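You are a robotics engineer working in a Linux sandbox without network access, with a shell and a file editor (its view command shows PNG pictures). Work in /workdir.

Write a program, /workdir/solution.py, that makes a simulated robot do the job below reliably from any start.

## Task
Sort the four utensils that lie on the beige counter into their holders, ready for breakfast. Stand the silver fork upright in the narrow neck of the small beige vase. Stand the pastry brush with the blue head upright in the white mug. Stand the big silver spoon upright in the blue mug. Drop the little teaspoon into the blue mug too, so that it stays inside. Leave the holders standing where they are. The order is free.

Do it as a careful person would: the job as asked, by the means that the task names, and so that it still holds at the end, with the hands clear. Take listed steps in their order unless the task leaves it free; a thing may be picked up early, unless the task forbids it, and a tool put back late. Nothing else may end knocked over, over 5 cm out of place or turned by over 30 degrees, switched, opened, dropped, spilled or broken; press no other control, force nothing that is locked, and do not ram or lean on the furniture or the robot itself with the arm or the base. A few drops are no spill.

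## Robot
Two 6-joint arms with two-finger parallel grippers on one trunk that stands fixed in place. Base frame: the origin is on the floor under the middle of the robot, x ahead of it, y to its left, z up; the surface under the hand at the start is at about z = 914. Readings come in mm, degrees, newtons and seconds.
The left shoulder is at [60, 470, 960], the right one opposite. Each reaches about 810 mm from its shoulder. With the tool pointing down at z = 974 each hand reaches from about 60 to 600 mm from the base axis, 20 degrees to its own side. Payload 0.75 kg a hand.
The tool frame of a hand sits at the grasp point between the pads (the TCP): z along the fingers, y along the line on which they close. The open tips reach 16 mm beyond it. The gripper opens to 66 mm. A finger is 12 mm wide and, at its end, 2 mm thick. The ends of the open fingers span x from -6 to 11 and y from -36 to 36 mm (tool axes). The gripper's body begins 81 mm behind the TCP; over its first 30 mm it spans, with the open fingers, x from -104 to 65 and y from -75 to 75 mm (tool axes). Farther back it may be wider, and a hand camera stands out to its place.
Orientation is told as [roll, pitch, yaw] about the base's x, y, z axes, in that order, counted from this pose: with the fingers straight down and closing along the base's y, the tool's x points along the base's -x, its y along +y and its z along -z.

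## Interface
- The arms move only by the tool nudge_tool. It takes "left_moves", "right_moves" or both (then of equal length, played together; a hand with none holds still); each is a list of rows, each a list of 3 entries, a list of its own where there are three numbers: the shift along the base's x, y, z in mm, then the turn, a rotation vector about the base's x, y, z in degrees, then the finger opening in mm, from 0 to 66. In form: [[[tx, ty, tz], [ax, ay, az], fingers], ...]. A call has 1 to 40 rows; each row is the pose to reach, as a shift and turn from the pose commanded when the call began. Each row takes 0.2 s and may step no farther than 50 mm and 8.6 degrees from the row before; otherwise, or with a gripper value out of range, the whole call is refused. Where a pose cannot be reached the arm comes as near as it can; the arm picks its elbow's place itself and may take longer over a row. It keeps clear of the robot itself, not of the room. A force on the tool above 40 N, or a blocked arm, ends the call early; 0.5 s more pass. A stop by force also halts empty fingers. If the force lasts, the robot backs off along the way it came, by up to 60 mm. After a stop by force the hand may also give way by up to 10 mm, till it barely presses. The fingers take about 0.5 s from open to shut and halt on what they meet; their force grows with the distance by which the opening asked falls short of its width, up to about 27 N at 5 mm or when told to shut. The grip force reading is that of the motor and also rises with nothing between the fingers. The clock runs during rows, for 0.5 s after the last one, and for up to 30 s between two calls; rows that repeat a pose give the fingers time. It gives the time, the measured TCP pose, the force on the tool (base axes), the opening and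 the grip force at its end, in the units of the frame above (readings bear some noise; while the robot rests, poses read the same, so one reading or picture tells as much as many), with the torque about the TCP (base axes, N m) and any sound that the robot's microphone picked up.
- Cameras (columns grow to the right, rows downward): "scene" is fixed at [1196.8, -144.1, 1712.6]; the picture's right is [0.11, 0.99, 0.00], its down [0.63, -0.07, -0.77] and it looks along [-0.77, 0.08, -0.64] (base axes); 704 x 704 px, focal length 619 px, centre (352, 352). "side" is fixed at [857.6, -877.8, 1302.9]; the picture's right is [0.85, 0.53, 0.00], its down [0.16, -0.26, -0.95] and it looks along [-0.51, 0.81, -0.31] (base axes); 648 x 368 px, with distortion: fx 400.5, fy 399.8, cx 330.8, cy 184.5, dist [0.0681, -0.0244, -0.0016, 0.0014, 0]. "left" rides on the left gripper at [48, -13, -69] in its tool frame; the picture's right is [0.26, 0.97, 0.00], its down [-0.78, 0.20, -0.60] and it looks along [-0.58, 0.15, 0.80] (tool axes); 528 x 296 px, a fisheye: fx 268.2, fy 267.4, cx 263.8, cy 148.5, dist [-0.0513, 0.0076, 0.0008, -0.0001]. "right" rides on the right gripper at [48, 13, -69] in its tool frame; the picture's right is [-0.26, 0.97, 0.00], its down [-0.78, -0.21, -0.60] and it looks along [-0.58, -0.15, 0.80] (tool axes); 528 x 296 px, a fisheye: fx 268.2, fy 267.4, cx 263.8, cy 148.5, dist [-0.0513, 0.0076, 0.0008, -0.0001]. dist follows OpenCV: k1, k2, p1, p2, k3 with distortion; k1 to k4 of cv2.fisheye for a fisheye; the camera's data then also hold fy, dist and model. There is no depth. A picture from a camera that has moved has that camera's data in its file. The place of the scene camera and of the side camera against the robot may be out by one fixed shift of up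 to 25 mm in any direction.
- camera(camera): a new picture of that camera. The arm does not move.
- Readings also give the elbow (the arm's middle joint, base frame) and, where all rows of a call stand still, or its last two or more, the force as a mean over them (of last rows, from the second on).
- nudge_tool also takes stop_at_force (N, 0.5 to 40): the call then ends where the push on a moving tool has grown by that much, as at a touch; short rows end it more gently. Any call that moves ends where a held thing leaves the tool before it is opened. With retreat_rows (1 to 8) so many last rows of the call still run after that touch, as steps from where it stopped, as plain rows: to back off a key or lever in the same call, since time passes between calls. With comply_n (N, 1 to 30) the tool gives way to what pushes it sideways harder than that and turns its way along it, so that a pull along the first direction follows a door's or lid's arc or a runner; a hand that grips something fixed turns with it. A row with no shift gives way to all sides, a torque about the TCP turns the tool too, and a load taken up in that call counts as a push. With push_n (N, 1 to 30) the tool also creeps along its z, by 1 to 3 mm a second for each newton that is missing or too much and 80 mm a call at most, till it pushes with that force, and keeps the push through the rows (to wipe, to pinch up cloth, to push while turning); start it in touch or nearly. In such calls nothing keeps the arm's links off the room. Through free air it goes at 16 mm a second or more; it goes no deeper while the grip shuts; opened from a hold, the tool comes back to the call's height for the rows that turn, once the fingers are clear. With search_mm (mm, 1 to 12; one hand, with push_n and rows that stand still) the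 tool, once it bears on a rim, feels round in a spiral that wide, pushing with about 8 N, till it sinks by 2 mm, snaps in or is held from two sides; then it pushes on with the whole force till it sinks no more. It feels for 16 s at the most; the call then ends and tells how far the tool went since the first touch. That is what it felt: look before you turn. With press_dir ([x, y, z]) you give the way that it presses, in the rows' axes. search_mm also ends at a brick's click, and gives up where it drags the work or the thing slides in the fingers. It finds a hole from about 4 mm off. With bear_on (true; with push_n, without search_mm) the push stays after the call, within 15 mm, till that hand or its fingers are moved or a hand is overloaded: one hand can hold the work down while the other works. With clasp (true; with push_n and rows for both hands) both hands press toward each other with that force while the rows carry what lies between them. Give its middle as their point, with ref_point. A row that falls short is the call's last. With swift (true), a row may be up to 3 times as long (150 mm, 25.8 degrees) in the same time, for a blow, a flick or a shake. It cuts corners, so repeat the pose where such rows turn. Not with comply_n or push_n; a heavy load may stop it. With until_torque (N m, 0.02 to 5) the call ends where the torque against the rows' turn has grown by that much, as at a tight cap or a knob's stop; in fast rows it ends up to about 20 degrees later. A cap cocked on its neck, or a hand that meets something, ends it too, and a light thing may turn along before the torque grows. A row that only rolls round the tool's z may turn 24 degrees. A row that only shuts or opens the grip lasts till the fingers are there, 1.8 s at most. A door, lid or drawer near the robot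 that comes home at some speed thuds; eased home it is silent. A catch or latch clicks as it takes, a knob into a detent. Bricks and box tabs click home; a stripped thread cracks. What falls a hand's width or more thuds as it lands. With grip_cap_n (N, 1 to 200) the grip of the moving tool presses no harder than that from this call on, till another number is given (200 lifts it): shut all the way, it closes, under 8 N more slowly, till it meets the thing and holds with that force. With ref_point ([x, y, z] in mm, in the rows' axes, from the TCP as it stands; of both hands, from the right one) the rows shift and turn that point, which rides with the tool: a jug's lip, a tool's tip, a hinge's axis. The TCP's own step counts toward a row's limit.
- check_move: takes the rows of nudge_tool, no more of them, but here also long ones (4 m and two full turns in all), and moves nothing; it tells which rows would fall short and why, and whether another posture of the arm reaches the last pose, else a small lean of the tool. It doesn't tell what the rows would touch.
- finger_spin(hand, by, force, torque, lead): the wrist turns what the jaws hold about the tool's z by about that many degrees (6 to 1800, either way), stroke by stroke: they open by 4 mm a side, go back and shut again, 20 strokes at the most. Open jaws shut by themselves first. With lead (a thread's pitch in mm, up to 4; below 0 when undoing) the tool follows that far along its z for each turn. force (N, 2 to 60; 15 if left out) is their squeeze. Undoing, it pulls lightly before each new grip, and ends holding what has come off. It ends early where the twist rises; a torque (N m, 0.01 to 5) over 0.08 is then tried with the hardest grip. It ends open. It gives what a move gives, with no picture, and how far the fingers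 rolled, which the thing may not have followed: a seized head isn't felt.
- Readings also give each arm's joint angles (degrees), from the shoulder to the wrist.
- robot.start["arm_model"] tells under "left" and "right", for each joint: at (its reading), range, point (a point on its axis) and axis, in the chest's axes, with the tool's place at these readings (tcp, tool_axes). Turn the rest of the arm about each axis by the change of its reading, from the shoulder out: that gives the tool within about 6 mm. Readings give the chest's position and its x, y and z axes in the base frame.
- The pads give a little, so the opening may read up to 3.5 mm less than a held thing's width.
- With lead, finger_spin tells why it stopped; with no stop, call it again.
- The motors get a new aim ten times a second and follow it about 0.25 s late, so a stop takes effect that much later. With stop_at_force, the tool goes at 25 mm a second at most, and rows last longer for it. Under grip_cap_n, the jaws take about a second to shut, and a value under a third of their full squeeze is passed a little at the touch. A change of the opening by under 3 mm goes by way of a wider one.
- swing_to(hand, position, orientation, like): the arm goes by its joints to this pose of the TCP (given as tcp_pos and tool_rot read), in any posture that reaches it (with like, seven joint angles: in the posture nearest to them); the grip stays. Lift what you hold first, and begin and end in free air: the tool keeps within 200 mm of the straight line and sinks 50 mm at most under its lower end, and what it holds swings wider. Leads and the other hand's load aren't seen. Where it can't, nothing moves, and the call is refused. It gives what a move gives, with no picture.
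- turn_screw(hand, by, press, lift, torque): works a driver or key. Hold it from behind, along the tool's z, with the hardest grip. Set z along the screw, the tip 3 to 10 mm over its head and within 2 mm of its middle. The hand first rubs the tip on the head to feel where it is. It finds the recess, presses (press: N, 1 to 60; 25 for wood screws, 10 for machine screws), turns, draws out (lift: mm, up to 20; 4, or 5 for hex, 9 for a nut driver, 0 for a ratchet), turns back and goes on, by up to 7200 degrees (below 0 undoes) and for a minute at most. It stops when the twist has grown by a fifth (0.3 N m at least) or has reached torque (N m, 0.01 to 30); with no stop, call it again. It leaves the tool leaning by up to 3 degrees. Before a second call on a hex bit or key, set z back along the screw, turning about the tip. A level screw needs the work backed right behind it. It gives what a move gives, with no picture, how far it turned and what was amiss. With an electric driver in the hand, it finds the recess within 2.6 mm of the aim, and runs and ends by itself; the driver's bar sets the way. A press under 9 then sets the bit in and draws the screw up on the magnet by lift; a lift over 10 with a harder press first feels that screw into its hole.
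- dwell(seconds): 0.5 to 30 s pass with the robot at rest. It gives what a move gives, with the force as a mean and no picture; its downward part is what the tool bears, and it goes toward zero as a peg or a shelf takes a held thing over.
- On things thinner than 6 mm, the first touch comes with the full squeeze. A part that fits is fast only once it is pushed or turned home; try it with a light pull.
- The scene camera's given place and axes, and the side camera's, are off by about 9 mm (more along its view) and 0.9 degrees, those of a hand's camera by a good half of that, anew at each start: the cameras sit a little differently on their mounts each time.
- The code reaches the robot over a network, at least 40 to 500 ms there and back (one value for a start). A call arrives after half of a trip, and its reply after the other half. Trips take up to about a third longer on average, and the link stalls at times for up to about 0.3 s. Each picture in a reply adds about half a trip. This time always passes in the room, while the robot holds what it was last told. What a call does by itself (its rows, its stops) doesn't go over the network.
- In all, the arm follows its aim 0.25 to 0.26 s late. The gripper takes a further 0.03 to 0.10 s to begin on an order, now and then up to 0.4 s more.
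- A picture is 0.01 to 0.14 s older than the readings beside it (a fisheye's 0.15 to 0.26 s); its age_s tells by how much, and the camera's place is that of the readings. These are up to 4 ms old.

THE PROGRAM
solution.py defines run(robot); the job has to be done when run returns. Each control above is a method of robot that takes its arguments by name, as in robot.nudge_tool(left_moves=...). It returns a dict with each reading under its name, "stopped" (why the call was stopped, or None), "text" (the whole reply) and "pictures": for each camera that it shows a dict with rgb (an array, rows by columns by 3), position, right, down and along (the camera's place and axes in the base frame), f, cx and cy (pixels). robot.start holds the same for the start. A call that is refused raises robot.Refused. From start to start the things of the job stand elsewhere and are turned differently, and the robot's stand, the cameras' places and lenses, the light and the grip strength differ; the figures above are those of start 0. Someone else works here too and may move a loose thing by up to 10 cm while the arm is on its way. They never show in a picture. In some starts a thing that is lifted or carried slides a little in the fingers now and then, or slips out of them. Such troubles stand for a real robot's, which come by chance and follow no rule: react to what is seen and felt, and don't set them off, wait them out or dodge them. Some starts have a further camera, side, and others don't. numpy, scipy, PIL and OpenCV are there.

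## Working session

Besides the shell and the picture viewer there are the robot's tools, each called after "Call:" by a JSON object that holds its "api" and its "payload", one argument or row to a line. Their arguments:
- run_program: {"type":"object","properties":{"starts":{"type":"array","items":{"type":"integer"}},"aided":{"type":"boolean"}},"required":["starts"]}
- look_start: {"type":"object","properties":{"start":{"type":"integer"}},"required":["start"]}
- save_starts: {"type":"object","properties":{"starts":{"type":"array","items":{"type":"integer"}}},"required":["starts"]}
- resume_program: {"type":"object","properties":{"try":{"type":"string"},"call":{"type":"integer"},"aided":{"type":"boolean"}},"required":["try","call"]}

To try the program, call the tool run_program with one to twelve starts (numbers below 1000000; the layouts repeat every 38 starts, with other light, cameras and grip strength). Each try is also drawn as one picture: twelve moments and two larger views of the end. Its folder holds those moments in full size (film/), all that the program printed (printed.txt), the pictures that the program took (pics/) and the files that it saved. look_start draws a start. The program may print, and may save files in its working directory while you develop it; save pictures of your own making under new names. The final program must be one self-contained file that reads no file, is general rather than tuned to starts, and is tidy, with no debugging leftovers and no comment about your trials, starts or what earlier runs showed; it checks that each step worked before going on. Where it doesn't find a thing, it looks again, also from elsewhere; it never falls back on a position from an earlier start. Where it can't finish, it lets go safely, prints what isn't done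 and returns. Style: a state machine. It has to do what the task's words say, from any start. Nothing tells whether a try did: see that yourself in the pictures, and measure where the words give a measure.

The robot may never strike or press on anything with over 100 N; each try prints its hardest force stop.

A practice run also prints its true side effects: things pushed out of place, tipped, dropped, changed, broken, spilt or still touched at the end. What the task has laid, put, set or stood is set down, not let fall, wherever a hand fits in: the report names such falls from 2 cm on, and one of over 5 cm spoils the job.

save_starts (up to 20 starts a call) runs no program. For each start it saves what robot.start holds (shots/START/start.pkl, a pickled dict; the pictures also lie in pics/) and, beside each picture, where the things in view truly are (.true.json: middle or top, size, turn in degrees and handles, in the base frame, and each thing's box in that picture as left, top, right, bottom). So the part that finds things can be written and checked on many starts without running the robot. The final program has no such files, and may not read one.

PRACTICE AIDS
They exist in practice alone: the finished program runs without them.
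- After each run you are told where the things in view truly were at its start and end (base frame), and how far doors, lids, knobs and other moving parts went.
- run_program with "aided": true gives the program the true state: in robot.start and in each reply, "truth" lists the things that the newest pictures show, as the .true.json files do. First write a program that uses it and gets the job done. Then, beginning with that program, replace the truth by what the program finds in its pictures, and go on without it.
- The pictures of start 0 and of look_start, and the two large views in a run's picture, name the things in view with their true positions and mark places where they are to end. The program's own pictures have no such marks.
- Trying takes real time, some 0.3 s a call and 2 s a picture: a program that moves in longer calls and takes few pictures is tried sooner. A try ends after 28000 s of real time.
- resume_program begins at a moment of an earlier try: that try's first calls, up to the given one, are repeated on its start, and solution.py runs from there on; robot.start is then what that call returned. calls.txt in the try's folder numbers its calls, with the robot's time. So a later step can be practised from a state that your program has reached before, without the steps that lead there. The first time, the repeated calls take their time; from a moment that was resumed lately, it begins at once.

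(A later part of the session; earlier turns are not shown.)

```bash
cd /workdir && cat src/g_job*
```

```text
# ------------------------------------------------------------------- the job

SURVEY = np.array([[46, 30, 38, -59, 96, -147], [25, 28, 37, 45, 66, 78], [38, 11, 62, 10, 47, 131],
                   [-1, 9, 56, 41, 87, 94], [9, -14, 107, 60, 59, 117]], float)
MIRROR = np.array([-1, 1, 1, -1, 1, -1])
CLEAR_HOLDER, CLEAR_LYING, CLEAR_HELD, CLEAR_STANDING = 0.32, 0.44, 0.25, 0.3
FAMILIAR = 0.72  # a thing that is where it was expected need only be this part as clear
LEEWAY = 5.0  # a plan is kept while it oversteps its margins by less than this
MOST_VISITS, MOST_SEARCHES = 9, 3


class Job:
    """A state machine: each state is a method that returns the next state."""

    def __init__(self, robot):
        self.body, self.table = Body(robot), Table()
        self.name = self.hand = self.held = self.option = None
        self.visits, self.searches, self.misses, self.reviewed = Counter(), Counter(), 0, False
        self.stances, self.unseen, self.handled, self.abandoned = {}, set(), set(), set()

    def run(self):
        state = self.survey
        while state:
            self.visits[state.__name__, self.name] += 1
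            if self.visits[state.__name__, self.name] > MOST_VISITS and state not in (self.choose, self.search):
                state = self.give_up
            try:
                state = state()
            except Halted as reason:
                print(f"Interrupted in {state.__name__}: {reason}")
                state = self.recover

    # ---- moving

    def obstacles(self, hand):
        other = [self.body.balls(OTHER[hand])]
        if self.held is not None and hand != self.hand:
            other.append(placed(self.body.tool(self.hand) @ self.held, UTENSILS[self.name].balls))
        return self.table.obstacles(robot=other)

    def travel(self, hand, goal):
        on_tool, edge = hand_balls(max(self.body.width(hand), self.body.arms[hand].opening)), 0.0
        if self.held is not None and hand == self.hand:
            on_tool, edge = np.concatenate([on_tool, placed(self.held, UTENSILS[self.name].balls)]), self.table.edge + 80
        for _ in range(3):
            way = plan_path(hand, self.body.joints(hand), goal, on_tool, self.obstacles(hand), edge)
            if way is not None:
                return self.body.glide({hand: way})
        raise Halted("no clear way")

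    def go_home(self, hand):
        if abs(self.body.joints(hand) - HOME).max() > 8:
            self.travel(hand, HOME)

    def look_at(self, hand, targets, dislike):
        """Bring a free hand's camera to where it sees the targets; False if there is no such place."""
        self.body.arms[hand].opening = WIDE
        camera = self.body.calibration.camera_on_tool(hand)
        goal = plan_look(hand, camera, targets, self.obstacles(hand), dislike)
        if goal is not None:
            self.travel(hand, goal)
        return goal is not None

    # ---- seeing

    def around(self, place, reach, step):
        return Chart(step, (max(place[0] - reach, self.table.edge + 15), place[1] - reach), place[:2] + reach)

    def whole_counter(self, step):
        return Chart(step, (self.table.edge + 15, -750.0), (930.0, 750.0))

    def place(self, name):
        """Where the utensil's holder stands."""
        return self.table.holders[UTENSILS[name].holder]

    def note_holder(self, name, place, views):
        """Record where a holder stands; True if that is news."""
        table, before = self.table, self.table.holders.get(name)
        table.holders[name] = place
        for utensil in table.standing:
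            if UTENSILS[utensil].holder == name and before is not None:
                table.standing[utensil] = table.standing[utensil].shifted(place - before)
        moved = before is None or norm(place - before) > 12
        if moved and HOLDERS[name] is MUG:
            table.handles[name] = find_handle(views, place, table.solids())
        return moved

    def track_holders(self, views):
        """Bring the holders' places up to date; gives the names of those seen and of those that moved."""
        seen, moved = set(), set()
        for name, place in list(self.table.holders.items()):
            solids, least = self.table.solids(name), FAMILIAR * CLEAR_HOLDER
            found = fit_holder(name, views, place[:2], solids)
            if found.quality < CLEAR_HOLDER and found.seen > 0.4:
                elsewhere = find_holder(name, views, self.around(place, 170, 2.0), solids)
                if elsewhere.quality > CLEAR_HOLDER and self.table.has_room(name, elsewhere.pose.p):
                    found = elsewhere
            if found.quality > least and found.seen > 0.4:
                seen.add(name)
                if self.note_holder(name, found.pose.p, views):
                    moved.add(name)
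        return seen, moved

    def find_missing(self, views):
        table = self.table
        for name in HOLDERS:
            if name not in table.holders:
                found = find_holder(name, views, self.whole_counter(2.0), table.solids())
                if found.quality > CLEAR_HOLDER and table.has_room(name, found.pose.p):
                    self.note_holder(name, found.pose.p, views)
        names = [name for name in UTENSILS if name not in table.lying and (name not in table.standing or name in self.unseen)]
        if names:
            found = find_lying(names, views, self.whole_counter(3.0), table.solids(), table.lying, self.sides(*names))
            for name in names:
                if found[name].quality > CLEAR_LYING:
                    table.lying[name] = found[name].pose

    def sides(self, *names):
        """Whether these utensils can lie face down."""
        return (False, True) if self.handled & set(names) else (False,)

    def see_lying(self, views):
        """Measure the utensil where it was last seen; False if it isn't there."""
        lying = self.table.lying[self.name]
        found = fit_lying(self.name, views, place_of(self.name, lying), self.table.solids(), lying.R[2, 2] < 0)
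        if found.quality > FAMILIAR * CLEAR_LYING:
            self.table.lying[self.name] = found.pose
        return found.quality

    def see_held(self, views):
        """Measure how the utensil sits in the fingers now; False if it isn't seen."""
        name, tool, rolls = self.name, self.body.tool(self.hand), [0]
        if self.body.width(self.hand) < 3.5 and abs(self.held.R[1, 1]) > 0.7:
            rolls += [-90, 90]
        if self.visits["grasp", name] > 1:
            rolls += [180]
        place, solids = self.place(name), self.table.solids(UTENSILS[name].holder)
        found = [fit_held(name, views, tool, rolled(name, self.held, roll), place, solids) for roll in rolls]
        found = max(found, key=lambda one: one.quality + 0.05 * (one is found[0]))
        if found.quality > CLEAR_HELD:
            self.held = found.pose
        return found.quality > CLEAR_HELD

    def see_standing(self, name, views):
        """Note whether the utensil stands in its holder, unless the views don't tell."""
        solids = self.table.solids(name, UTENSILS[name].holder)
        found = fit_standing(name, views, self.place(name), solids, self.stances[name])
        if found.seen > 0.4 and found.quality > CLEAR_STANDING:
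            self.table.standing[name], self.stances[name] = found.pose, found.values
            self.table.lying.pop(name, None)
            self.unseen.discard(name)
        elif found.seen > 0.4 and found.quality < FAMILIAR * CLEAR_STANDING:
            self.unseen.add(name)

    # ---- states

    def survey(self):
        """Look at the counter from several postures, which also calibrates arms and cameras."""
        body = self.body
        views = [body.view(camera, body.robot.start["pictures"][camera]) for camera in ("scene", *HANDS)]
        self.table.edge = counter_edge(views[0])
        body.calibration.set_reference(views.pop(0))
        for right, left in zip(SURVEY, np.roll(SURVEY, 2, 0) * MIRROR):
            body.glide({"right": right[None], "left": left[None]})
            views += body.look(*HANDS)
        body.glide({hand: HOME[None] for hand in HANDS})
        views += body.look("scene")
        body.learn(views)
        self.table.edge = counter_edge(views[-1])
        self.find_missing(views)
        return self.choose

    def choose(self):
        """Look for what is missing, or take the next utensil that can be picked."""
        table, self.name = self.table, None
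        left = [name for name in UTENSILS if name not in self.abandoned and (name not in table.standing or name in self.unseen)]
        missing = {shape.holder for shape in UTENSILS.values()} - set(table.holders) | set(left) - set(table.lying)
        if any(self.searches[name] < MOST_SEARCHES for name in missing):
            self.searches.update(missing)
            return self.search
        for name in left:
            if name in table.lying and UTENSILS[name].holder in table.holders:
                pick = plan_pick(name, table.lying[name], table, whim=0.5 * max(0, self.visits["approach", name] - 1))
                if pick.cost < NEVER:
                    self.name, self.hand, self.option = name, pick.hand, pick.option
                    return self.approach
        return self.report if self.reviewed else self.review

    def search(self):
        """Look from new places for whatever isn't found, on the counter and in the holders."""
        views = []
        for hand in HANDS:
            self.go_home(hand)
        views += self.body.look("scene")
        for hand, y in itertools.product(HANDS, (40.0, 330.0)):
            spot = on_counter(CHANCES.normal([520.0, y * SIDE[hand]], 50.0))
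            if self.look_at(hand, spot[None], lambda outward, distance: abs(distance - 400) / 100 - 3 * outward[:, 2]):
                views += self.body.look(hand)
            if y > 100:
                self.go_home(hand)
        self.body.learn(views)
        self.track_holders(views)
        for name in list(self.unseen):
            self.see_standing(name, views)
        self.find_missing(views)
        return self.choose

    def take(self, hand, pose):
        """Note that the hand has shut on the utensil, which was at this pose; the pads centre it."""
        held = self.body.tool(hand).inverse() @ pose
        self.hand, self.held = hand, held.shifted(between_pads(self.name, held) * [0, -1, 0])

    def pick_pose(self):
        return pick_poses(self.name, self.table.lying[self.name], self.option[:, None])[0]

    def approach(self):
        """Hover over the utensil and make sure that it and the holders are still where they were."""
        body, table, name, hand = self.body, self.table, self.name, self.hand
        self.reviewed = False
        self.go_home(OTHER[hand])
        body.arms[hand].opening = AJAR
        self.travel(hand, inverse(hand, above(hand, self.pick_pose(), 80.0)))
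        views = body.look("scene", hand)
        body.learn(views)
        _, moved = self.track_holders(views)
        before, quality = table.lying[name], self.see_lying(views)
        others = {other: pose for other, pose in table.lying.items() if other != name}
        found = find_lying([name], views, self.around(place_of(name, before), 220, 3.0), table.solids(), others, self.sides(name))[name]
        if found.quality > max(CLEAR_LYING, quality + 0.05):
            table.lying[name] = found.pose
        elif quality < FAMILIAR * CLEAR_LYING:
            del table.lying[name]
            return self.choose
        cost = pick_costs(hand, name, table.lying[name], self.option[:, None], table.obstacles(name), LEEWAY)[1][0]
        if moved or cost >= NEVER or norm(table.lying[name].p - before.p) > 15:
            return self.choose
        return self.grasp

    def grasp(self):
        """Look once more from just above, go down astride the utensil, shut and lift."""
        body, table, name, hand = self.body, self.table, self.name, self.hand
        body.reach(hand, above(hand, self.pick_pose(), 28.0), 4.0, 2)
        views = body.look("scene", hand)
        if self.see_lying(views) < FAMILIAR * CLEAR_LYING or self.track_holders(views[:1])[1]:
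            body.reach(hand, above(hand, self.pick_pose(), 80.0), 10.0, 2)
            return self.approach
        pose = self.pick_pose()
        body.arms[hand].opening = 2 * float(UTENSILS[name].half_width(self.option[0])) + 20
        body.touch_down(hand, pose, 2.2 + abs(self.option[2]) / 8)
        body.grip(hand, 0.0)
        self.handled.add(name)
        if not body.holds(hand):
            body.grip(hand, AJAR)
            body.reach(hand, above(hand, pose, 80.0), 10.0, 2)
            return self.approach
        self.take(hand, table.lying.pop(name))
        table.standing.pop(name, None)
        self.searches[name] = 0
        body.reach(hand, above(hand, pose, 30.0), 10.0, 1)
        body.reach(hand, above(hand, pose, 80.0), 10.0, 2)
        return self.route

    def route(self):
        """Decide how the utensil in the fingers gets to its holder."""
        name, hand = self.name, self.hand
        if not self.body.holds(hand):
            return self.recover
        if name in self.abandoned:
            return self.set_down
        stances = all_stances(name)
        cost = stand_costs(hand, name, self.table, self.held, stances)
        if cost.min() < NEVER:
            postures = inverse(hand, stand_poses(name, self.place(name), self.held, stances)[0])
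            self.stances[name] = stances[:, np.argmin(cost + abs(postures - self.body.joints(hand)).sum(1) / 1500)]
            return self.carry
        if self.held.inverse().p[0] < UTENSILS[name].neck - 38:
            return self.hand_over
        return self.set_down

    def hand_over(self):
        """Pass the utensil in the air to the other hand, which takes it by the neck."""
        body, name, giver, taker = self.body, self.name, self.hand, OTHER[self.hand]
        shape = UTENSILS[name]
        plan = plan_handover(giver, name, self.held, self.table, body.joints(giver))
        if plan is None:
            return self.set_down
        giving, grip = plan
        self.travel(giver, inverse(giver, giving))
        body.arms[taker].opening = AJAR

        def taking():
            return body.tool(giver) @ self.held @ grip.inverse()

        self.travel(taker, inverse(taker, withdrawn(taking(), 70.0)))
        for distance in (70.0, 30.0):
            body.reach(taker, withdrawn(taking(), distance), 4.0, 2)
            if not self.see_held(body.look("scene", taker)) or self.held.inverse().p[0] > shape.neck - 28:
                body.reach(taker, withdrawn(taking(), 70.0), 10.0, 1)
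                return self.set_down
        for _ in range(3):
            body.reach(taker, taking(), 2.5, 3)
            body.relax(taker)
            body.grip(taker, 0.0)
            if body.width(taker) < 2 * shape.half_width(shape.neck) + 2.0:
                break
            body.grip(taker, AJAR)
            self.held = self.held.shifted(-6 * self.held.R[:, 0])
        if not body.holds(taker):
            body.grip(taker, AJAR)
            body.reach(taker, withdrawn(taking(), 70.0), 10.0, 1)
            return self.set_down
        body.relax(giver)
        self.take(taker, body.tool(giver) @ self.held)
        body.grip(giver, AJAR)
        body.reach(giver, withdrawn(body.tool(giver), 70.0), 10.0, 1)
        self.go_home(giver)
        return self.route

    def set_down(self):
        """Lay the utensil on a free spot, to pick it anew."""
        body, name, hand = self.body, self.name, self.hand
        self.go_home(OTHER[hand])
        pose, lying = plan_set_down(hand, name, self.held, self.table)
        self.travel(hand, inverse(hand, above(hand, pose, 80.0)))
        body.touch_down(hand, pose)
        body.relax(hand)
        body.grip(hand, AJAR)
        self.table.lying[name], self.held = lying, None
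        body.reach(hand, above(hand, pose, 80.0), 10.0, 2)
        return self.choose

    def stand_pose(self, rise):
        """The tool's pose with the utensil's foot so far over the holder's floor."""
        return stand_poses(self.name, self.place(self.name), self.held, self.stances[self.name][:, None], rise)[0][0]

    def carry(self):
        """Bring the utensil upright over its holder."""
        name, hand = self.name, self.hand
        self.go_home(OTHER[hand])
        goals = [inverse(hand, self.stand_pose(hover_rise(name) + extra)) for extra in (45.0, 30.0, 15.0, 0.0)]
        self.travel(hand, next((goal for goal in goals if strain(goal) < NEVER), goals[-1]))
        return self.watch

    def watch(self):
        """Bring the other hand's camera to where it sees the utensil and the holder's mouth."""
        tool = self.body.tool(self.hand)
        foot = tool.point(self.held.p)

        def dislike(outward, distance):
            return (((distance - 250) / 150) ** 2 + ((abs(outward @ tool.R[:, 1]) - 0.75) / 0.3) ** 2
                    + ((outward[:, 2] - 0.35) / 0.3) ** 2)

        self.look_at(OTHER[self.hand], np.array([foot - 50 * UP, foot, tool.p + 25 * UP]), dislike)
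        return self.aim

    def sight_line_up(self):
        """Look at utensil and holder; True if both are seen."""
        views = self.body.look("scene", OTHER[self.hand])
        seen, _ = self.track_holders(views)
        return self.see_held(views) and UTENSILS[self.name].holder in seen

    def off_line(self, rise):
        """How far the tool is beside where it should be; very far if that place has become unfit."""
        cost = stand_costs(self.hand, self.name, self.table, self.held, self.stances[self.name][:, None], LEEWAY)[0]
        return norm((self.stand_pose(rise).p - self.body.tool(self.hand).p)[:2]) if cost < NEVER else NEVER

    def aim(self):
        """Line the utensil's foot up with the holder's mouth."""
        body, top = self.body, hover_rise(self.name)
        if not body.holds(self.hand):
            return self.recover
        if not self.sight_line_up():
            self.misses += 1
            return self.watch if self.misses % 3 else self.set_down
        if self.off_line(top) > 45:
            return self.route
        body.reach(self.hand, self.stand_pose(top), 4.0, 3)
        return self.lower

    def lower(self):
        """Go down into the holder, and check on the way that the foot is inside."""
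        body, hand, top = self.body, self.hand, hover_rise(self.name)
        for rise, tolerance, check in ((top - 15, 3.0, True), (top - 17, 3.0, False), (top - 45, 4.0, False), (30.0, 3.0, True)):
            body.reach(hand, self.stand_pose(rise), tolerance, 3)
            if check:
                self.sight_line_up()
                if self.off_line(rise) > 16:
                    body.reach(hand, body.tool(hand).shifted((top - rise) * UP), 10.0, 2)
                    return self.aim
        body.touch_down(hand, self.stand_pose(0.0))
        return self.release

    def release(self):
        """Let the utensil settle between barely parted fingers, then open them and back off."""
        body, name, hand = self.body, self.name, self.hand
        self.table.standing[name], self.held = body.tool(hand) @ self.held, None
        self.unseen.add(name)
        body.relax(hand)
        body.grip(hand, body.width(hand) + 6.0)
        body.grip(hand, AJAR)
        body.reach(hand, backed_off(body.tool(hand), 50.0), 10.0, 2)
        return self.verify

    def verify(self):
        """See that the utensil stands in its holder."""
        views = self.body.look("scene", *HANDS)
        self.track_holders(views)
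        self.see_standing(self.name, views)
        return self.choose

    def recover(self):
        """After a stop or a slip: get clear, and go on with the utensil if it is still in the fingers."""
        body = self.body
        if self.held is not None:
            body.grip(self.hand, 0.0)
            self.held = self.held if body.holds(self.hand) else None
        for hand in HANDS:
            if self.held is None or hand != self.hand:
                body.grip(hand, AJAR)
            if headroom(body.balls(hand)[:len(hand_balls(0))]) < 60:
                body.reach(hand, above(hand, body.tool(hand), 60.0), 15.0, 1)
        return self.choose if self.held is None else self.route

    def give_up(self):
        """Leave what has failed too often; a utensil in the fingers is laid on the counter."""
        if self.name is None or self.name in self.abandoned:
            return self.report
        self.abandoned.add(self.name)
        self.visits.clear()
        return self.choose if self.held is None else self.set_down

    def review(self):
        """With both hands clear, see that everything still stands in its holder."""
        for hand in HANDS:
            self.go_home(hand)
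        views = self.body.look("scene", *HANDS)
        self.track_holders(views)
        for name in self.table.standing:
            self.see_standing(name, views)
        self.reviewed = True
        return self.choose

    def report(self):
        for name, shape in UTENSILS.items():
            if name not in self.table.standing or name in self.unseen:
                print(f"Not done: the {name} is not seen in the {shape.holder}.")


def run(robot):
    Job(robot).run()
```

```bash
cd /workdir && cat src/f_body.py src/c_shapes.py
```

```text
# -------------------------------------------------------------------- motion

# Each joint sags by its load and sticks by its friction: (per metre of lever, fixed), in degrees.
SAG = np.array([[0.0, 1.2, 0.0, 4.0, 2.5, 0.0], [0.0, 0.0, 0.35, 0.0, 0.0, 0.0]])
FRICTION = np.array([[0.0, 0.5, 0.0, 1.8, 0.0, 0.0], [0.15, 0.47, 0.4, 0.1, 0.2, 0.17]])
MOST_TRIM = 1.3
SHOULDER_STIFFNESS = 1.9e5  # N mm per radian


def lag(hand, q, sense):
    """How far the soft joints rest from their command, after a move in the given sense."""
    elbow, wrist, forearm = arm_joints(hand, q)
    hand_lever = 110 * forward(hand, q).R[..., 2]
    weight = np.cross(hand_lever, -UP)
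    levers = np.zeros(q.shape)
    levers[..., 1] = ((elbow + 2 * wrist + hand_lever - 3 * SHOULDER[hand]) * heading(q[..., 0])).sum(-1)
    levers[..., 3] = (weight * forearm[..., 0]).sum(-1)
    levers[..., 4] = (weight * (forearm @ about(0, q[..., 3]))[..., 1]).sum(-1)
    levers /= 1000
    return SAG[0] * levers + SAG[1] - sense * (FRICTION[0] * abs(levers) + FRICTION[1])


def row_sizes(poses, step, angle):
    """The steps between poses, in units of the longest that is allowed."""
    turned = norm(turn_vector(poses.R[1:] @ np.swapaxes(poses.R[:-1], -1, -2)))
    return np.maximum(norm(np.diff(poses.p, axis=0)) / step, turned / angle)


class Arm:
    """One arm's command, and what is known of how its joints follow it."""

    def __init__(self, hand, reading):
        self.hand, self.opening, self.full_squeeze = hand, WIDE, np.inf
        self.reset(reading)

    def reset(self, reading):
        self.q = inverse(self.hand, read_pose(reading, self.hand))
        self.sense, self.trim, self.glides = np.zeros(6), np.zeros(6), 0
        self.command = forward(self.hand, self.q - lag(self.hand, self.q, 0.0))

    def rows(self, aims, step):
        """Commands that take the joints through the aims, slowly at the ends of each leg."""
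        here, rows = self.q, [inverse(self.hand, self.command)]
        for aim in aims:
            need = max(20 * row_sizes(forward(self.hand, np.linspace(here, aim, 21)), step, 7.0).max(),
                       abs(aim - here).max() / 9)
            count = int(need) + (3 if need > 1 else 1)
            speed = np.minimum(np.minimum(np.arange(count), np.arange(count)[::-1]) + 1, 3)
            q = here + (np.cumsum(speed) / speed.sum())[:, None] * (aim - here)
            self.sense = np.where(abs(aim - here) > 0.15, np.sign(aim - here), self.sense)
            rows.extend(q - lag(self.hand, q, self.sense) - self.trim)
            here = aim
        counts = row_sizes(forward(self.hand, np.array(rows)), 42.0, 7.8).astype(int) + 1
        return np.concatenate([np.linspace(a, b, count + 1)[1:] for a, b, count in zip(rows, rows[1:], counts)])

    def surprise(self):
        return self.q - inverse(self.hand, self.command) - lag(self.hand, self.q, self.sense)

    def learn_trim(self):
        self.trim = np.where(self.sense != 0, np.clip(self.surprise(), -MOST_TRIM, MOST_TRIM), self.trim)

    def learn_command(self):
        """The command is known only by reckoning; a long move in free air shows where it really is."""
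        self.glides += 1
        self.command = forward(self.hand, inverse(self.hand, self.command) + max(0.8 / self.glides, 0.15) * self.surprise())
        self.learn_trim()


class Body:
    """The robot's arms and cameras, with all poses corrected by the calibration."""

    def __init__(self, robot):
        self.robot, self.reading = robot, robot.start
        self.calibration = Calibration(robot.start)
        self.arms = {hand: Arm(hand, robot.start) for hand in HANDS}

    def joints(self, hand):
        return self.arms[hand].q + self.calibration.offsets(hand)

    def tool(self, hand):
        return forward(hand, self.joints(hand))

    def width(self, hand):
        return self.reading[f"{hand}_grip_width"]

    def squeeze(self, hand):
        return self.reading[f"{hand}_grip_force"]

    def holds(self, hand):
        """A thing that lies flat between the pads shows only in the grip's force."""
        arm = self.arms[hand]
        return arm.opening == 0 and (self.width(hand) > 0.8 or self.squeeze(hand) > 0.86 * arm.full_squeeze)

    def balls(self, hand):
        return robot_balls(hand, self.joints(hand), hand_balls(self.width(hand)))

    def view(self, camera, picture):
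        view = View(camera, picture)
        view.robot = np.concatenate([self.balls(hand) for hand in HANDS if hand != camera])
        if camera in HANDS:
            view.joints = inverse(camera, view.stated @ self.calibration.mount[camera].inverse())
        view.pose = self.calibration.camera_pose(view)
        return view

    def look(self, *cameras):
        return [self.view(camera, self.robot.camera(camera=camera)["pictures"][camera]) for camera in cameras]

    def learn(self, views):
        """Improve the calibration by these views, and bring their poses up to date."""
        for view in views:
            if view.name in HANDS:
                self.calibration.learn(view)
        for view in views:
            view.pose = self.calibration.camera_pose(view)

    def play(self, rows):
        """Send each arm through its rows of commanded joint angles, and let it come to rest."""
        arms = [self.arms[hand] for hand in rows]
        count, done = max(map(len, rows.values())) + 2, 0
        poses = {hand: forward(hand, q[np.minimum(np.arange(count), len(q) - 1)]) for hand, q in rows.items()}
        while done < count:
            turns = {arm.hand: turn_vector(poses[arm.hand].R[done:done + 40] @ arm.command.R.T) for arm in arms}
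            length = min(int(np.argmax(np.r_[norm(turned) > 165, True])) for turned in turns.values())
            moves = {f"{arm.hand}_moves": [[(p - arm.command.p).tolist(), turned.tolist(), arm.opening] for p, turned
                                           in zip(poses[arm.hand].p[done:], turns[arm.hand][:length])] for arm in arms}
            try:
                self.reading = self.robot.nudge_tool(**moves)
            except self.robot.Refused as refusal:
                raise Halted(f"refused: {refusal}")
            done += length
            for hand, arm in self.arms.items():
                arm.q = inverse(hand, read_pose(self.reading, hand))
                arm.command = poses[hand][done - 1] if hand in rows else arm.command
            if self.reading["stopped"] or any(norm(forward(arm.hand, arm.q).p - arm.command.p) > 80 for arm in arms):
                for arm in arms:
                    arm.reset(self.reading)
                    if "left the tool" in str(self.reading["stopped"]):
                        arm.full_squeeze = np.inf
                raise Halted(self.reading["stopped"] or "the arm fell short")

    def glide(self, ways):
        """Move through free air, each hand by way of its list of joint angles."""
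        far = [hand for hand, way in ways.items() if abs(way[-1] - self.joints(hand)).max() > 20]
        for hand in far:
            self.arms[hand].trim = np.zeros(6)
        self.play({hand: self.arms[hand].rows(way - self.calibration.offsets(hand), 34.0) for hand, way in ways.items()})
        for hand in far:
            self.arms[hand].learn_command()

    def nudge(self, hand, pose):
        """A short, slow move that may end in touch with something."""
        q = inverse(hand, pose)
        if (np.maximum(LOWEST - q, q - HIGHEST) > 9).any() or norm(forward(hand, q).p - pose.p) > 1:
            raise Halted("a pose is out of reach")
        self.play({hand: self.arms[hand].rows([q - self.calibration.offsets(hand)], 12.0)})

    def reach(self, hand, pose, tolerance, tries):
        """A short move in free air, repeated till the tool is within the tolerance (a degree counts as a mm)."""
        for _ in range(tries):
            tool = self.tool(hand)
            if norm(tool.p - pose.p) + norm(turn_vector(tool.R @ pose.R.T)) < tolerance:
                break
            self.nudge(hand, pose)
            self.arms[hand].learn_trim()

    def touch_down(self, hand, pose, press=0.0):
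        """Come down on a pose by the shoulder alone, while friction keeps the other joints on aim; press in newtons."""
        arm, lever = self.arms[hand], norm((pose.p - SHOULDER[hand])[:2])
        per_mm = np.array([0.0, -np.degrees(1 / lever), 0.0, 0.0, 0.0, 0.0])
        self.reach(hand, forward(hand, inverse(hand, pose) + 14 * per_mm), 2.5, 3)
        for height in (5.0, -2.0 - press * lever ** 2 / SHOULDER_STIFFNESS):
            arm.sense = np.zeros(6)
            self.play({hand: arm.rows([arm.q + (pose.p[2] + height - self.tool(hand).p[2]) * per_mm], 12.0)})
            if height > 0:
                arm.learn_trim()

    def relax(self, hand):
        """Stop pressing on anything."""
        arm = self.arms[hand]
        arm.sense = np.zeros(6)
        self.play({hand: arm.rows([arm.q], 12.0)})

    def grip(self, hand, opening):
        arm = self.arms[hand]
        arm.opening = opening
        self.play({hand: np.tile(inverse(hand, arm.command), (2, 1))})
        if self.width(hand) > 0.8:
            arm.full_squeeze = np.inf if opening else self.squeeze(hand)


# -------------------------------------------------------------------- shapes

def ring(radius, height=0.0, count=24):
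    return radius * heading(np.linspace(0, 360, count + 1)) + height * UP


def pieces(line, step):
    """Cuts a line of points into even pieces: their two ends, as an array (2, n, 3)."""
    run = np.r_[0, np.cumsum(norm(np.diff(line, axis=0)))]
    cuts = np.linspace(0, run[-1], max(2, round(run[-1] / step) + 1))
    points = np.stack([np.interp(cuts, run, line[:, k]) for k in range(3)], -1)
    return np.stack([points[:-1], points[1:]])


class Holder:
    """A round thing that stands on the counter.

    Its rim has the radii `lips`, its profile lists (height, radius), and posts (radius, height) enclose it.
    Inside, it has a floor of some thickness, and `depth` above that floor it is `bore` in radius.
    """

    def __init__(self, height, lips, profile, posts, floor=0.0, depth=0.0, bore=0.0):
        self.height, self.lips, self.posts = height, lips, posts
        self.floor, self.depth, self.bore = floor, depth, bore
        self.profile = np.array(profile, float)
        self.radius = self.profile[:, 1].max()
        self.rim = np.concatenate([pieces(ring(radius, self.height, 48), 7.0) for radius in lips], 1)
        self.body = np.concatenate([ring(radius, height) for height, radius in profile])

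    def outline(self, view, place):
        """Pieces of the rim and of the body's silhouette, about the foot's middle."""
        hull = cv2.convexHull(view.project(place + self.body).astype(np.float32), returnPoints=False).ravel()
        sides = pieces(self.body[np.r_[hull, hull[0]]], 7.0)
        return np.concatenate([self.rim, sides[:, sides[..., 2].max(0) < self.profile[-1, 0] - 1]], 1)


class Utensil:
    """A flat thing with its foot (the end that goes in first) at the origin, its length along x and its face toward z.

    Its sections list (distance from the foot, half width, height when it lies face up, depth of the bowl).
    It is held at the distance `neck`. Its stances in the holder list (lean, roll, cost), see `leaning`.
    """

    def __init__(self, sections, thickness, neck, holder, stances):
        self.sections, self.thickness = np.array(sections, float), thickness
        self.neck, self.holder, self.stances = neck, holder, stances
        s, width, height, belly = self.sections.T
        self.length, edge = s[-1], np.c_[s, width, height]
        self.edge = pieces(np.concatenate([edge, edge[::-1] * [1, -1, 1], edge[:1]]), 6.0)
        self.belly = np.interp(self.edge[..., 0], s, belly)
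        self.skin = np.concatenate([self.edge[0], self.spine(s) - belly[:, None] * UP])
        stations = np.linspace(5, self.length - 8, 14)
        self.balls = np.c_[self.spine(stations), np.clip(self.half_width(stations), 5, 16)]

    def spine(self, s):
        s = np.asarray(s, float)
        return np.stack([s, np.zeros_like(s), np.interp(s, self.sections[:, 0], self.sections[:, 2])], -1)

    def half_width(self, s):
        return np.interp(s, self.sections[:, 0], self.sections[:, 1])

    def outline(self, view, pose):
        """Pieces of the silhouette, in the utensil's own axes."""
        _, aside, up = (view.pose.p - pose.point(self.spine(self.length / 2))) @ pose.R
        s, y, z = np.moveaxis(self.edge, -1, 0)
        lift = -np.sign(y.sum(0) * aside * up)
        wide, deep = abs(y * up) + 1e-6, self.belly * abs(aside) * (lift < 0)
        both = np.hypot(wide, deep)
        return np.stack([s, y * wide / both, z + lift * self.thickness / 2 - self.belly * deep / both], -1)


FORK = np.array([(0, 3, 1.5, 0), (5, 5.3, 1.5, 0), (25, 5.3, 1.8, 0), (60, 4, 6, 0), (95, 2.4, 11.5, 0),
                 (112, 2.7, 12.5, 0), (123, 5.5, 11, 0), (134, 10.5, 7.5, 0), (147, 12.5, 3, 0), (161, 12.5, 3, 0),
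                 (178, 12, 10, 0), (195, 11, 21, 0)])
BRUSH = np.array([(0, 3, 4, 0), (3, 7, 4, 0), (9, 8.2, 4, 0), (60, 7.3, 4.5, 0), (90, 7.7, 4.5, 0), (120, 9.5, 4.5, 0),
                  (147, 13, 5, 0), (147.1, 17, 5.5, 0), (206, 17.5, 5.5, 0)])
SPOON = np.array([(0, 3.3, 14.5, 0), (6, 11, 14.5, 5), (17, 16.5, 14, 10), (32, 19.3, 13.5, 12), (46, 17, 13.5, 10),
                  (55, 12, 14.5, 6), (61, 4.7, 15.5, 1), (68, 2.5, 18, 0), (89, 2.4, 15.5, 0), (129, 4.2, 7, 0),
                  (164, 5, 1.8, 0), (184, 5.5, 1.5, 0), (189, 2.5, 1.5, 0)])
UTENSILS = {
    "fork": Utensil(FORK, 2.5, 106.0, "vase", [(7, 0, 0), (7, 180, 0.5)]),
    "brush": Utensil(BRUSH, 8.0, 124.0, "white mug", [(7, 0, 0), (7, 180, 0)]),
    "spoon": Utensil(SPOON, 2.5, 130.0, "blue mug", [(14, 0, 0), (9, 180, 2.5)]),
    "teaspoon": Utensil(0.74 * SPOON, 2.0, 103.0, "blue mug", [(15, 0, 0), (13, 90, 1), (13, 180, 1), (13, 270, 1)]),
}
MUG = Holder(95.0, (34.5, 38.0), [(0, 34), (5, 37.5), (95, 38)], [(39, 95)], 6.0, 89.0, 34.0)
HANDLE = np.array([(46, 0, 80, 9), (62, 0, 75, 9), (70, 0, 58, 9), (66, 0, 40, 9), (50, 0, 24, 9)], float)
HOLDERS = {
    "timer": Holder(50.0, (30.0,), [(0, 27), (5, 30), (50, 30)], [(32, 63)]),
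    "blue mug": MUG,
    "white mug": MUG,
    "vase": Holder(91.0, (17.0, 19.0), [(0, 20), (8, 26.5), (17, 30), (27, 31.3), (42, 28), (58, 22), (70, 16)],
                   [(31, 55), (20, 91)], 4.5, 72.0, 12.5),
}


def leaning(name, place, stance, gap=0.0, rise=0.0):
    """Poses of a utensil that leans in its holder, `gap` from the wall and with its foot `rise` over the floor.

    A stance is (azimuth of the lean, lean, roll); at a roll of 0 the utensil's face is toward the wall.
    """
    shape = UTENSILS[name]
    holder, (azimuth, lean, roll) = HOLDERS[shape.holder], stance[:3]
    foot = shape.spine(0.0)
    R = about(1, lean) @ about(2, roll) @ frame(shape.spine(holder.depth) - foot, UP).T
    out, aside, up = np.moveaxis((shape.skin - foot) @ np.swapaxes(R, -1, -2), -1, 0)
    wall = np.sqrt(np.maximum(holder.bore ** 2 - aside ** 2, 0)) + 2 * np.maximum(up - max(holder.depth - rise, 30), 0)
    shift = (wall - out).min(-1) - shape.thickness / 2 - gap
    R = about(2, azimuth) @ R
    return Pose(place + (holder.floor + rise) * UP + shift[..., None] * heading(azimuth) - R @ foot, R)


# The robot as balls (x, y, z, radius) in the tool's axes; a finger's y counts from its pad.
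FINGER = np.array([(0, 1, 12, 4)] + [(side * x, y, z, radius) for side in (-1, 1) for x, y, z, radius in
                                     [(4, 3, 2, 5), (8, 6, -12, 7), (12, 9, -30, 10), (17, 12, -55, 14)]], float)
PALM = np.array([(x, y, -93, 16) for x in (-9, 9) for y in range(-62, 63, 31)]
                + [(55, 0, -85, 21), (36, 0, -97, 14), (-100, 0, -118, 28), (-78, 0, -130, 28), (-45, 0, -125, 24),
                   (0, 0, -128, 38), (0, 0, -165, 42), (0, 0, -200, 42)], float)
LINK_STEPS = np.linspace(0.0, 0.85, 6)[:, None]


def hand_balls(opening):
    finger = FINGER + [0, opening / 2, 0, 0]
    return np.concatenate([finger, finger * [1, -1, 1, 1], PALM])


def placed(pose, balls):
    centres = pose.apply(balls[:, :3])
    return np.concatenate([centres, np.broadcast_to(balls[:, 3:], centres.shape[:-1] + (1,))], -1)


def arm_balls(hand, q):
    elbow, wrist, _ = arm_joints(hand, q)
    elbow, wrist = elbow[..., None, :], wrist[..., None, :]
    centres = np.concatenate([elbow + LINK_STEPS * (wrist - elbow), elbow + LINK_STEPS[1:] * (SHOULDER[hand] - elbow)], -2)
    return np.concatenate([centres, np.full(centres.shape[:-1] + (1,), 38.0)], -1)


def robot_balls(hand, q, balls_on_tool):
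    return np.concatenate([placed(forward(hand, q), balls_on_tool), arm_balls(hand, q)], -2)
```

```bash
cd /workdir && cat src/a_geom.py src/b_calib.py
```

```text
import itertools
from collections import Counter, namedtuple
from dataclasses import dataclass, field, replace

import cv2
import numpy as np
from scipy.optimize import least_squares
from scipy.sparse.csgraph import dijkstra
from scipy.spatial.distance import cdist
from scipy.spatial.transform import Rotation

# Lengths are in mm and angles in degrees, in the robot's base frame.
COUNTER = 914.0
UP = np.array([0.0, 0.0, 1.0])
HANDS = ("left", "right")
OTHER = {"left": "right", "right": "left"}
SIDE = {"left": 1.0, "right": -1.0}


# ------------------------------------------------------------------ geometry

def sind(a):
    return np.sin(np.radians(a))


def cosd(a):
    return np.cos(np.radians(a))


def norm(v):
    return np.linalg.norm(v, axis=-1)


def unit(v):
    v = np.asarray(v, float)
    return v / (norm(v)[..., None] + 1e-12)


def wrap(a):
    return (a + 180.0) % 360.0 - 180.0


def heading(a):
    """Level unit vector(s) at the angle a from the base's x."""
    a = np.asarray(a, float)
    return np.stack([cosd(a), sind(a), np.zeros_like(a)], -1)


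def bearing(v):
    return np.degrees(np.arctan2(v[..., 1], v[..., 0]))


def about(axis, a):
    """Rotation matrix (or a stack of them) about the axis 0, 1 or 2."""
    a = np.asarray(a, float)
    i, j = (axis + 1) % 3, (axis + 2) % 3
    m = np.zeros(a.shape + (3, 3))
    m[..., axis, axis] = 1.0
    m[..., i, i] = m[..., j, j] = cosd(a)
    m[..., j, i] = sind(a)
    m[..., i, j] = -sind(a)
    return m


def choices(*options):
    """All combinations, one row for each kind of option."""
    return np.array(list(itertools.product(*options)), float).T


def turn(vector):
    return Rotation.from_rotvec(vector, degrees=True).as_matrix()


def turn_vector(matrix):
    return Rotation.from_matrix(matrix).as_rotvec(degrees=True)


def frame(z, x_hint):
    """Axes (as columns) with the given z, and x as near to the hint as can be."""
    z = unit(z)
    y = unit(np.cross(z, x_hint))
    return np.stack([np.cross(y, z), y, np.broadcast_to(z, y.shape)], -1)


class Pose:
    """A place p and axes R, or stacks of them."""

    def __init__(self, p, R):
        self.p, self.R = np.asarray(p, float), np.asarray(R, float)

    def __matmul__(self, other):
        return Pose(self.p + (self.R @ other.p[..., None])[..., 0], self.R @ other.R)

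    def __getitem__(self, index):
        return Pose(self.p[index], self.R[index])

    def inverse(self):
        back = np.swapaxes(self.R, -1, -2)
        return Pose(-(back @ self.p[..., None])[..., 0], back)

    def apply(self, points):
        return np.asarray(points, float) @ np.swapaxes(self.R, -1, -2) + self.p[..., None, :]

    def point(self, local):
        return self.p + self.R @ np.asarray(local, float)

    def shifted(self, shift):
        return Pose(self.p + shift, self.R)

    def adjusted(self, change):
        """Shifted by change[:3] and turned about its own place by change[3:]."""
        return Pose(self.p + change[:3], turn(change[3:]) @ self.R)


# ---------------------------------------------------------------- kinematics

TOOL_DOWN = np.diag([-1.0, 1.0, -1.0])
TOOL_IN_LINK = np.array([[0.0, 0.0, 1.0], [0.0, 1.0, 0.0], [-1.0, 0.0, 0.0]])
UPPER_ARM = np.array([60.0, 0.0, 300.0])
FOREARM = 300.0
WRIST_TO_TCP = 200.0
SHOULDER = {hand: np.array([60.0, 470.0 * SIDE[hand], 960.0]) for hand in HANDS}


def arm_joints(hand, q):
    """Elbow, wrist and the forearm's axes for joint angles q (waist first)."""
    waist = about(2, q[..., 0])
    elbow = SHOULDER[hand] + waist @ about(1, q[..., 1]) @ UPPER_ARM
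    forearm = waist @ about(1, q[..., 1] + q[..., 2] - 90.0)
    return elbow, elbow + FOREARM * forearm[..., 0], forearm


def forward(hand, q):
    _, wrist, forearm = arm_joints(hand, q)
    R = forearm @ about(0, q[..., 3]) @ about(1, q[..., 4]) @ about(0, q[..., 5]) @ TOOL_IN_LINK
    return Pose(wrist + WRIST_TO_TCP * R[..., 2], R)


def inverse(hand, pose):
    """Joint angles with the wrist bent the positive way; out of reach, the arm is straight."""
    w = pose.p - WRIST_TO_TCP * pose.R[..., 2] - SHOULDER[hand]
    upper, span = norm(UPPER_ARM), norm(w)
    crank = np.degrees(np.arctan2(UPPER_ARM[0], UPPER_ARM[2]))

    def corner(a, b, opposite):
        return np.degrees(np.arccos(np.clip((a * a + b * b - opposite ** 2) / (2 * a * b), -1, 1)))

    waist = bearing(w)
    shoulder = np.degrees(np.arctan2(norm(w[..., :2]), w[..., 2])) - corner(upper, span, FOREARM) - crank
    elbow = 180.0 - corner(upper, FOREARM, span) + crank
    forearm = about(2, waist) @ about(1, shoulder + elbow - 90.0)
    W = np.swapaxes(forearm, -1, -2) @ pose.R @ TOOL_IN_LINK.T
    wrist = np.degrees([np.arctan2(W[..., 1, 0], -W[..., 2, 0]),
                        np.arccos(np.clip(W[..., 0, 0], -1, 1)),
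                        np.arctan2(W[..., 0, 1], W[..., 0, 2])])
    return np.stack([waist, shoulder, elbow, *wrist], -1)


def read_pose(reply, hand):
    R = Rotation.from_euler("xyz", reply[f"{hand}_tool_rot"], degrees=True).as_matrix()
    return Pose(reply[f"{hand}_tcp_pos"], R @ TOOL_DOWN)


# ------------------------------------------------------------------- cameras

class View:
    """One picture with the lens and the pose of its camera."""

    def __init__(self, name, picture):
        self.name = name
        self.rgb = np.ascontiguousarray(picture["rgb"])
        axes = np.column_stack([picture["right"], picture["down"], picture["along"]])
        self.stated = Pose(picture["position"], Rotation.from_matrix(axes).as_matrix())
        self.pose = self.stated
        self.focal = np.array([picture["f"], picture.get("fy", picture["f"])], float)
        self.centre = np.array([picture["cx"], picture["cy"]], float) - 0.5
        self.fisheye = picture["dist"] if picture.get("model") == "fisheye" else None
        self.joints = None
        self.robot = np.zeros((0, 4))
        self.cache = {}

    def stretch(self, angle):
        return np.polyval([*self.fisheye[::-1], 1.0], angle * angle)

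    def project(self, points, pose=None):
        pose = pose or self.pose
        v = (np.asarray(points, float) - pose.p) @ pose.R
        if self.fisheye is None:
            flat = v[..., :2] / np.maximum(v[..., 2:], 1e-3)
        else:
            radius = np.hypot(v[..., 0], v[..., 1]) + 1e-9
            angle = np.arctan2(radius, v[..., 2])
            flat = v[..., :2] * (angle * self.stretch(np.minimum(angle, 1.5)) / radius)[..., None]
        return flat * self.focal + self.centre

    def rays(self, pixels):
        """Unit rays in the camera's own axes."""
        flat = (np.asarray(pixels, float) - self.centre) / self.focal
        if self.fisheye is None:
            return unit(np.concatenate([flat, np.ones_like(flat[..., :1])], -1))
        angle = radius = norm(flat)[..., None] + 1e-9
        for _ in range(8):
            angle = radius / self.stretch(angle)
        return np.concatenate([flat * np.sin(angle) / radius, np.cos(angle)], -1)

    def pixel_size(self, points):
        return norm(points - self.pose.p) / self.focal[0]


def hit_level(pose, rays, height=COUNTER):
    d = rays @ pose.R.T
    return pose.p + d * ((height - pose.p[2]) / np.minimum(d[..., 2:], -1e-3))


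def sample(image, pixels, how=cv2.INTER_LINEAR):
    """Image values at pixel places of any shape; zero outside the picture."""
    flat = np.clip(pixels.reshape(-1, 2), -1e4, 1e4).astype(np.float32)
    count = len(flat)
    flat = np.resize(flat, (-(-count // 512), 512, 2))
    values = cv2.remap(image, flat, None, how)
    return values.reshape((-1,) + image.shape[2:])[:count].reshape(pixels.shape[:-1] + image.shape[2:])


def blur(image, sigma):
    return cv2.GaussianBlur(image, (0, 0), sigma)


def grow(mask, radius):
    disc = cv2.getStructuringElement(cv2.MORPH_ELLIPSE, (2 * radius + 1,) * 2)
    return cv2.dilate(mask.astype(np.uint8), disc) > 0


class Chart:
    """A level grid over the counter, on which pictures are laid out as if seen from above."""

    def __init__(self, step, low=(220.0, -780.0), high=(940.0, 780.0)):
        self.step, self.low = step, np.array(low, float)
        axes = [np.arange(a, b, step) for a, b in zip(low, high)]
        self.xy = np.stack(np.meshgrid(*axes, indexing="ij"), -1)
        self.shape = self.xy.shape[:2]

    def points(self, height=COUNTER):
        return np.concatenate([self.xy, np.full(self.shape + (1,), height)], -1)

    def at(self, image, xy):
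        return sample(image, ((xy[..., :2] - self.low) / self.step)[..., ::-1])


# --------------------------------------------------------------- calibration

SPECKLE_CHART = Chart(1.25)
PATCH = 20
SCENE_DOUBT = [20.0, 20.0, 20.0, 1.0, 1.0, 1.0]
JOINT_DOUBT = [1.5, 0.5, 0.5, 4.0, 3.0, 4.0]
MOUNT_DOUBT = [5.0, 5.0, 5.0, 0.5, 0.5, 0.5]
Posture = namedtuple("Posture", "name joints")


def speckle(view, pose):
    """The counter's fine grain as the view shows it from above, and where it shows it."""
    rgb = view.rgb.astype(np.float32)
    light = rgb.mean(2)
    plain = (light > 0.55 * np.percentile(light, 80)) & (rgb.min(2) < 250) & (rgb[..., 2] > 0.45 * rgb[..., 0])
    plain = ~grow(~np.pad(plain, 1), 2)[1:-1, 1:-1]
    points = SPECKLE_CHART.points()
    pixels = view.project(points, pose)
    smear = norm(points - pose.p) ** 2 / abs(pose.p[2] - COUNTER) / view.focal[0]
    mask = (sample(plain.astype(np.uint8), pixels, cv2.INTER_NEAREST) * (smear < 3.5)).astype(np.float32)
    grey = sample(np.log(rgb + 8) @ np.float32([0.2, 0.35, 0.45]), pixels, cv2.INTER_CUBIC)

    def smooth(image, sigma):
        return blur(image * mask, sigma) / (blur(mask, sigma) + 1e-4)

    grain = smooth(grey, 0.9) - smooth(grey, 3.0)
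    grain /= np.sqrt(smooth(grain * grain, 8.0)) + 1e-3
    return np.clip(grain, -2.5, 2.5) * mask, mask


def match_patches(seen, reference, reach):
    """Where patches of one grain map lie in another: two arrays of counter places."""
    (grain, mask), (known, known_mask) = seen, reference
    cover = cv2.blur(mask * known_mask, (2 * PATCH, 2 * PATCH))
    pairs = []
    for i, j in itertools.product(*(range(PATCH, n - PATCH, 24) for n in grain.shape)):
        if cover[i, j] < 0.6:
            continue
        top, left = max(0, i - PATCH - reach), max(0, j - PATCH - reach)
        fit = cv2.matchTemplate(known[top:i + PATCH + reach, left:j + PATCH + reach],
                                grain[i - PATCH:i + PATCH, j - PATCH:j + PATCH], cv2.TM_CCORR)
        a, b = np.unravel_index(fit.argmax(), fit.shape)
        if 0 < a < fit.shape[0] - 1 and 0 < b < fit.shape[1] - 1 and fit[a, b] > 0.2 * 4 * PATCH ** 2:
            di, dj = ((lo - hi) / (2 * (lo - 2 * mid + hi) - 1e-6)
                      for lo, mid, hi in (fit[a - 1:a + 2, b], fit[a, b - 1:b + 2]))
            pairs.append([[i, j], [top + PATCH + a + di, left + PATCH + b + dj]])
    pairs = SPECKLE_CHART.low + SPECKLE_CHART.step * np.reshape(pairs, (-1, 2, 2))
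    return pairs[:, 0], pairs[:, 1]


def on_counter(xy):
    return np.concatenate([xy, np.full(xy.shape[:-1] + (1,), COUNTER)], -1)


class Calibration:
    """Errors of the joints, of the hand cameras' mounts and of the scene camera's pose.

    They are fitted so that the counter's grain lies at the same places in all pictures.
    """

    def __init__(self, start):
        self.doubt = np.array(SCENE_DOUBT + 2 * (JOINT_DOUBT + MOUNT_DOUBT))
        self.errors = np.zeros(len(self.doubt))
        self.mount = {hand: read_pose(start, hand).inverse() @ View(hand, start["pictures"][hand]).stated
                      for hand in HANDS}
        self.scene = self.reference = self.reference_pose = None
        self.ties = []

    def arm_errors(self, hand, errors=None):
        """The joints' offsets and the mount's error."""
        return (self.errors if errors is None else errors)[6:].reshape(2, 2, 6)[HANDS.index(hand)]

    def offsets(self, hand):
        return self.arm_errors(hand)[0]

    def camera_on_tool(self, hand, errors=None):
        return self.mount[hand].adjusted(self.arm_errors(hand, errors)[1])

    def camera_pose(self, view, errors=None):
        errors = self.errors if errors is None else errors
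        if view.name not in HANDS:
            return view.stated.adjusted(errors[:6])
        q = view.joints + self.arm_errors(view.name, errors)[0]
        return forward(view.name, q) @ self.camera_on_tool(view.name, errors)

    def set_reference(self, scene):
        self.scene, self.reference_pose = scene, self.camera_pose(scene)
        self.reference = speckle(scene, self.reference_pose)

    def register(self, view, reaches):
        """Pairs of rays, of a hand's view and of the scene camera, that meet on the counter."""
        guess = pose = self.camera_pose(view)
        for reach in reaches:
            here, there = match_patches(speckle(view, pose), self.reference, reach)
            if len(here) < 6:
                return None
            _, agree = cv2.estimateAffine2D(here.astype(np.float32), there.astype(np.float32),
                                            ransacReprojThreshold=3.0, maxIters=5000)
            agree = agree.ravel() > 0
            rays, there = unit(on_counter(here[agree]) - pose.p) @ pose.R, on_counter(there[agree])

            def misfit(change):
                miss = hit_level(guess.adjusted(change), rays) - there
                return np.r_[miss[:, :2].ravel(), change / [30, 30, 30, 5, 5, 5]]

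            begin = np.r_[pose.p - guess.p, turn_vector(pose.R @ guess.R.T)]
            pose = guess.adjusted(least_squares(misfit, begin, loss="soft_l1").x)
        good = norm(hit_level(pose, rays) - there) < 1.5
        if good.sum() < 12:
            return None
        return rays[good], unit(there[good] - self.reference_pose.p) @ self.reference_pose.R

    def learn(self, view):
        """Take a hand camera's picture into the fit; False if it shows too little counter."""
        pairs = self.register(view, (48, 10, 4))
        if pairs is None:
            return False
        keep = np.linspace(0, len(pairs[0]) - 1, min(len(pairs[0]), 30)).astype(int)
        self.ties.append((Posture(view.name, view.joints), pairs[0][keep], pairs[1][keep]))

        def misfit(errors):
            scene = self.camera_pose(self.scene, errors)
            miss = np.concatenate([(hit_level(self.camera_pose(seen, errors), rays) - hit_level(scene, scene_rays))[:, :2]
                                   for seen, rays, scene_rays in self.ties]).ravel() / 1.5
            return np.r_[miss / (1 + (miss / 2) ** 2) ** 0.25, errors / self.doubt]

        self.errors = least_squares(misfit, self.errors, method="lm", x_scale=self.doubt, max_nfev=300).x
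        self.set_reference(self.scene)
        return True
```

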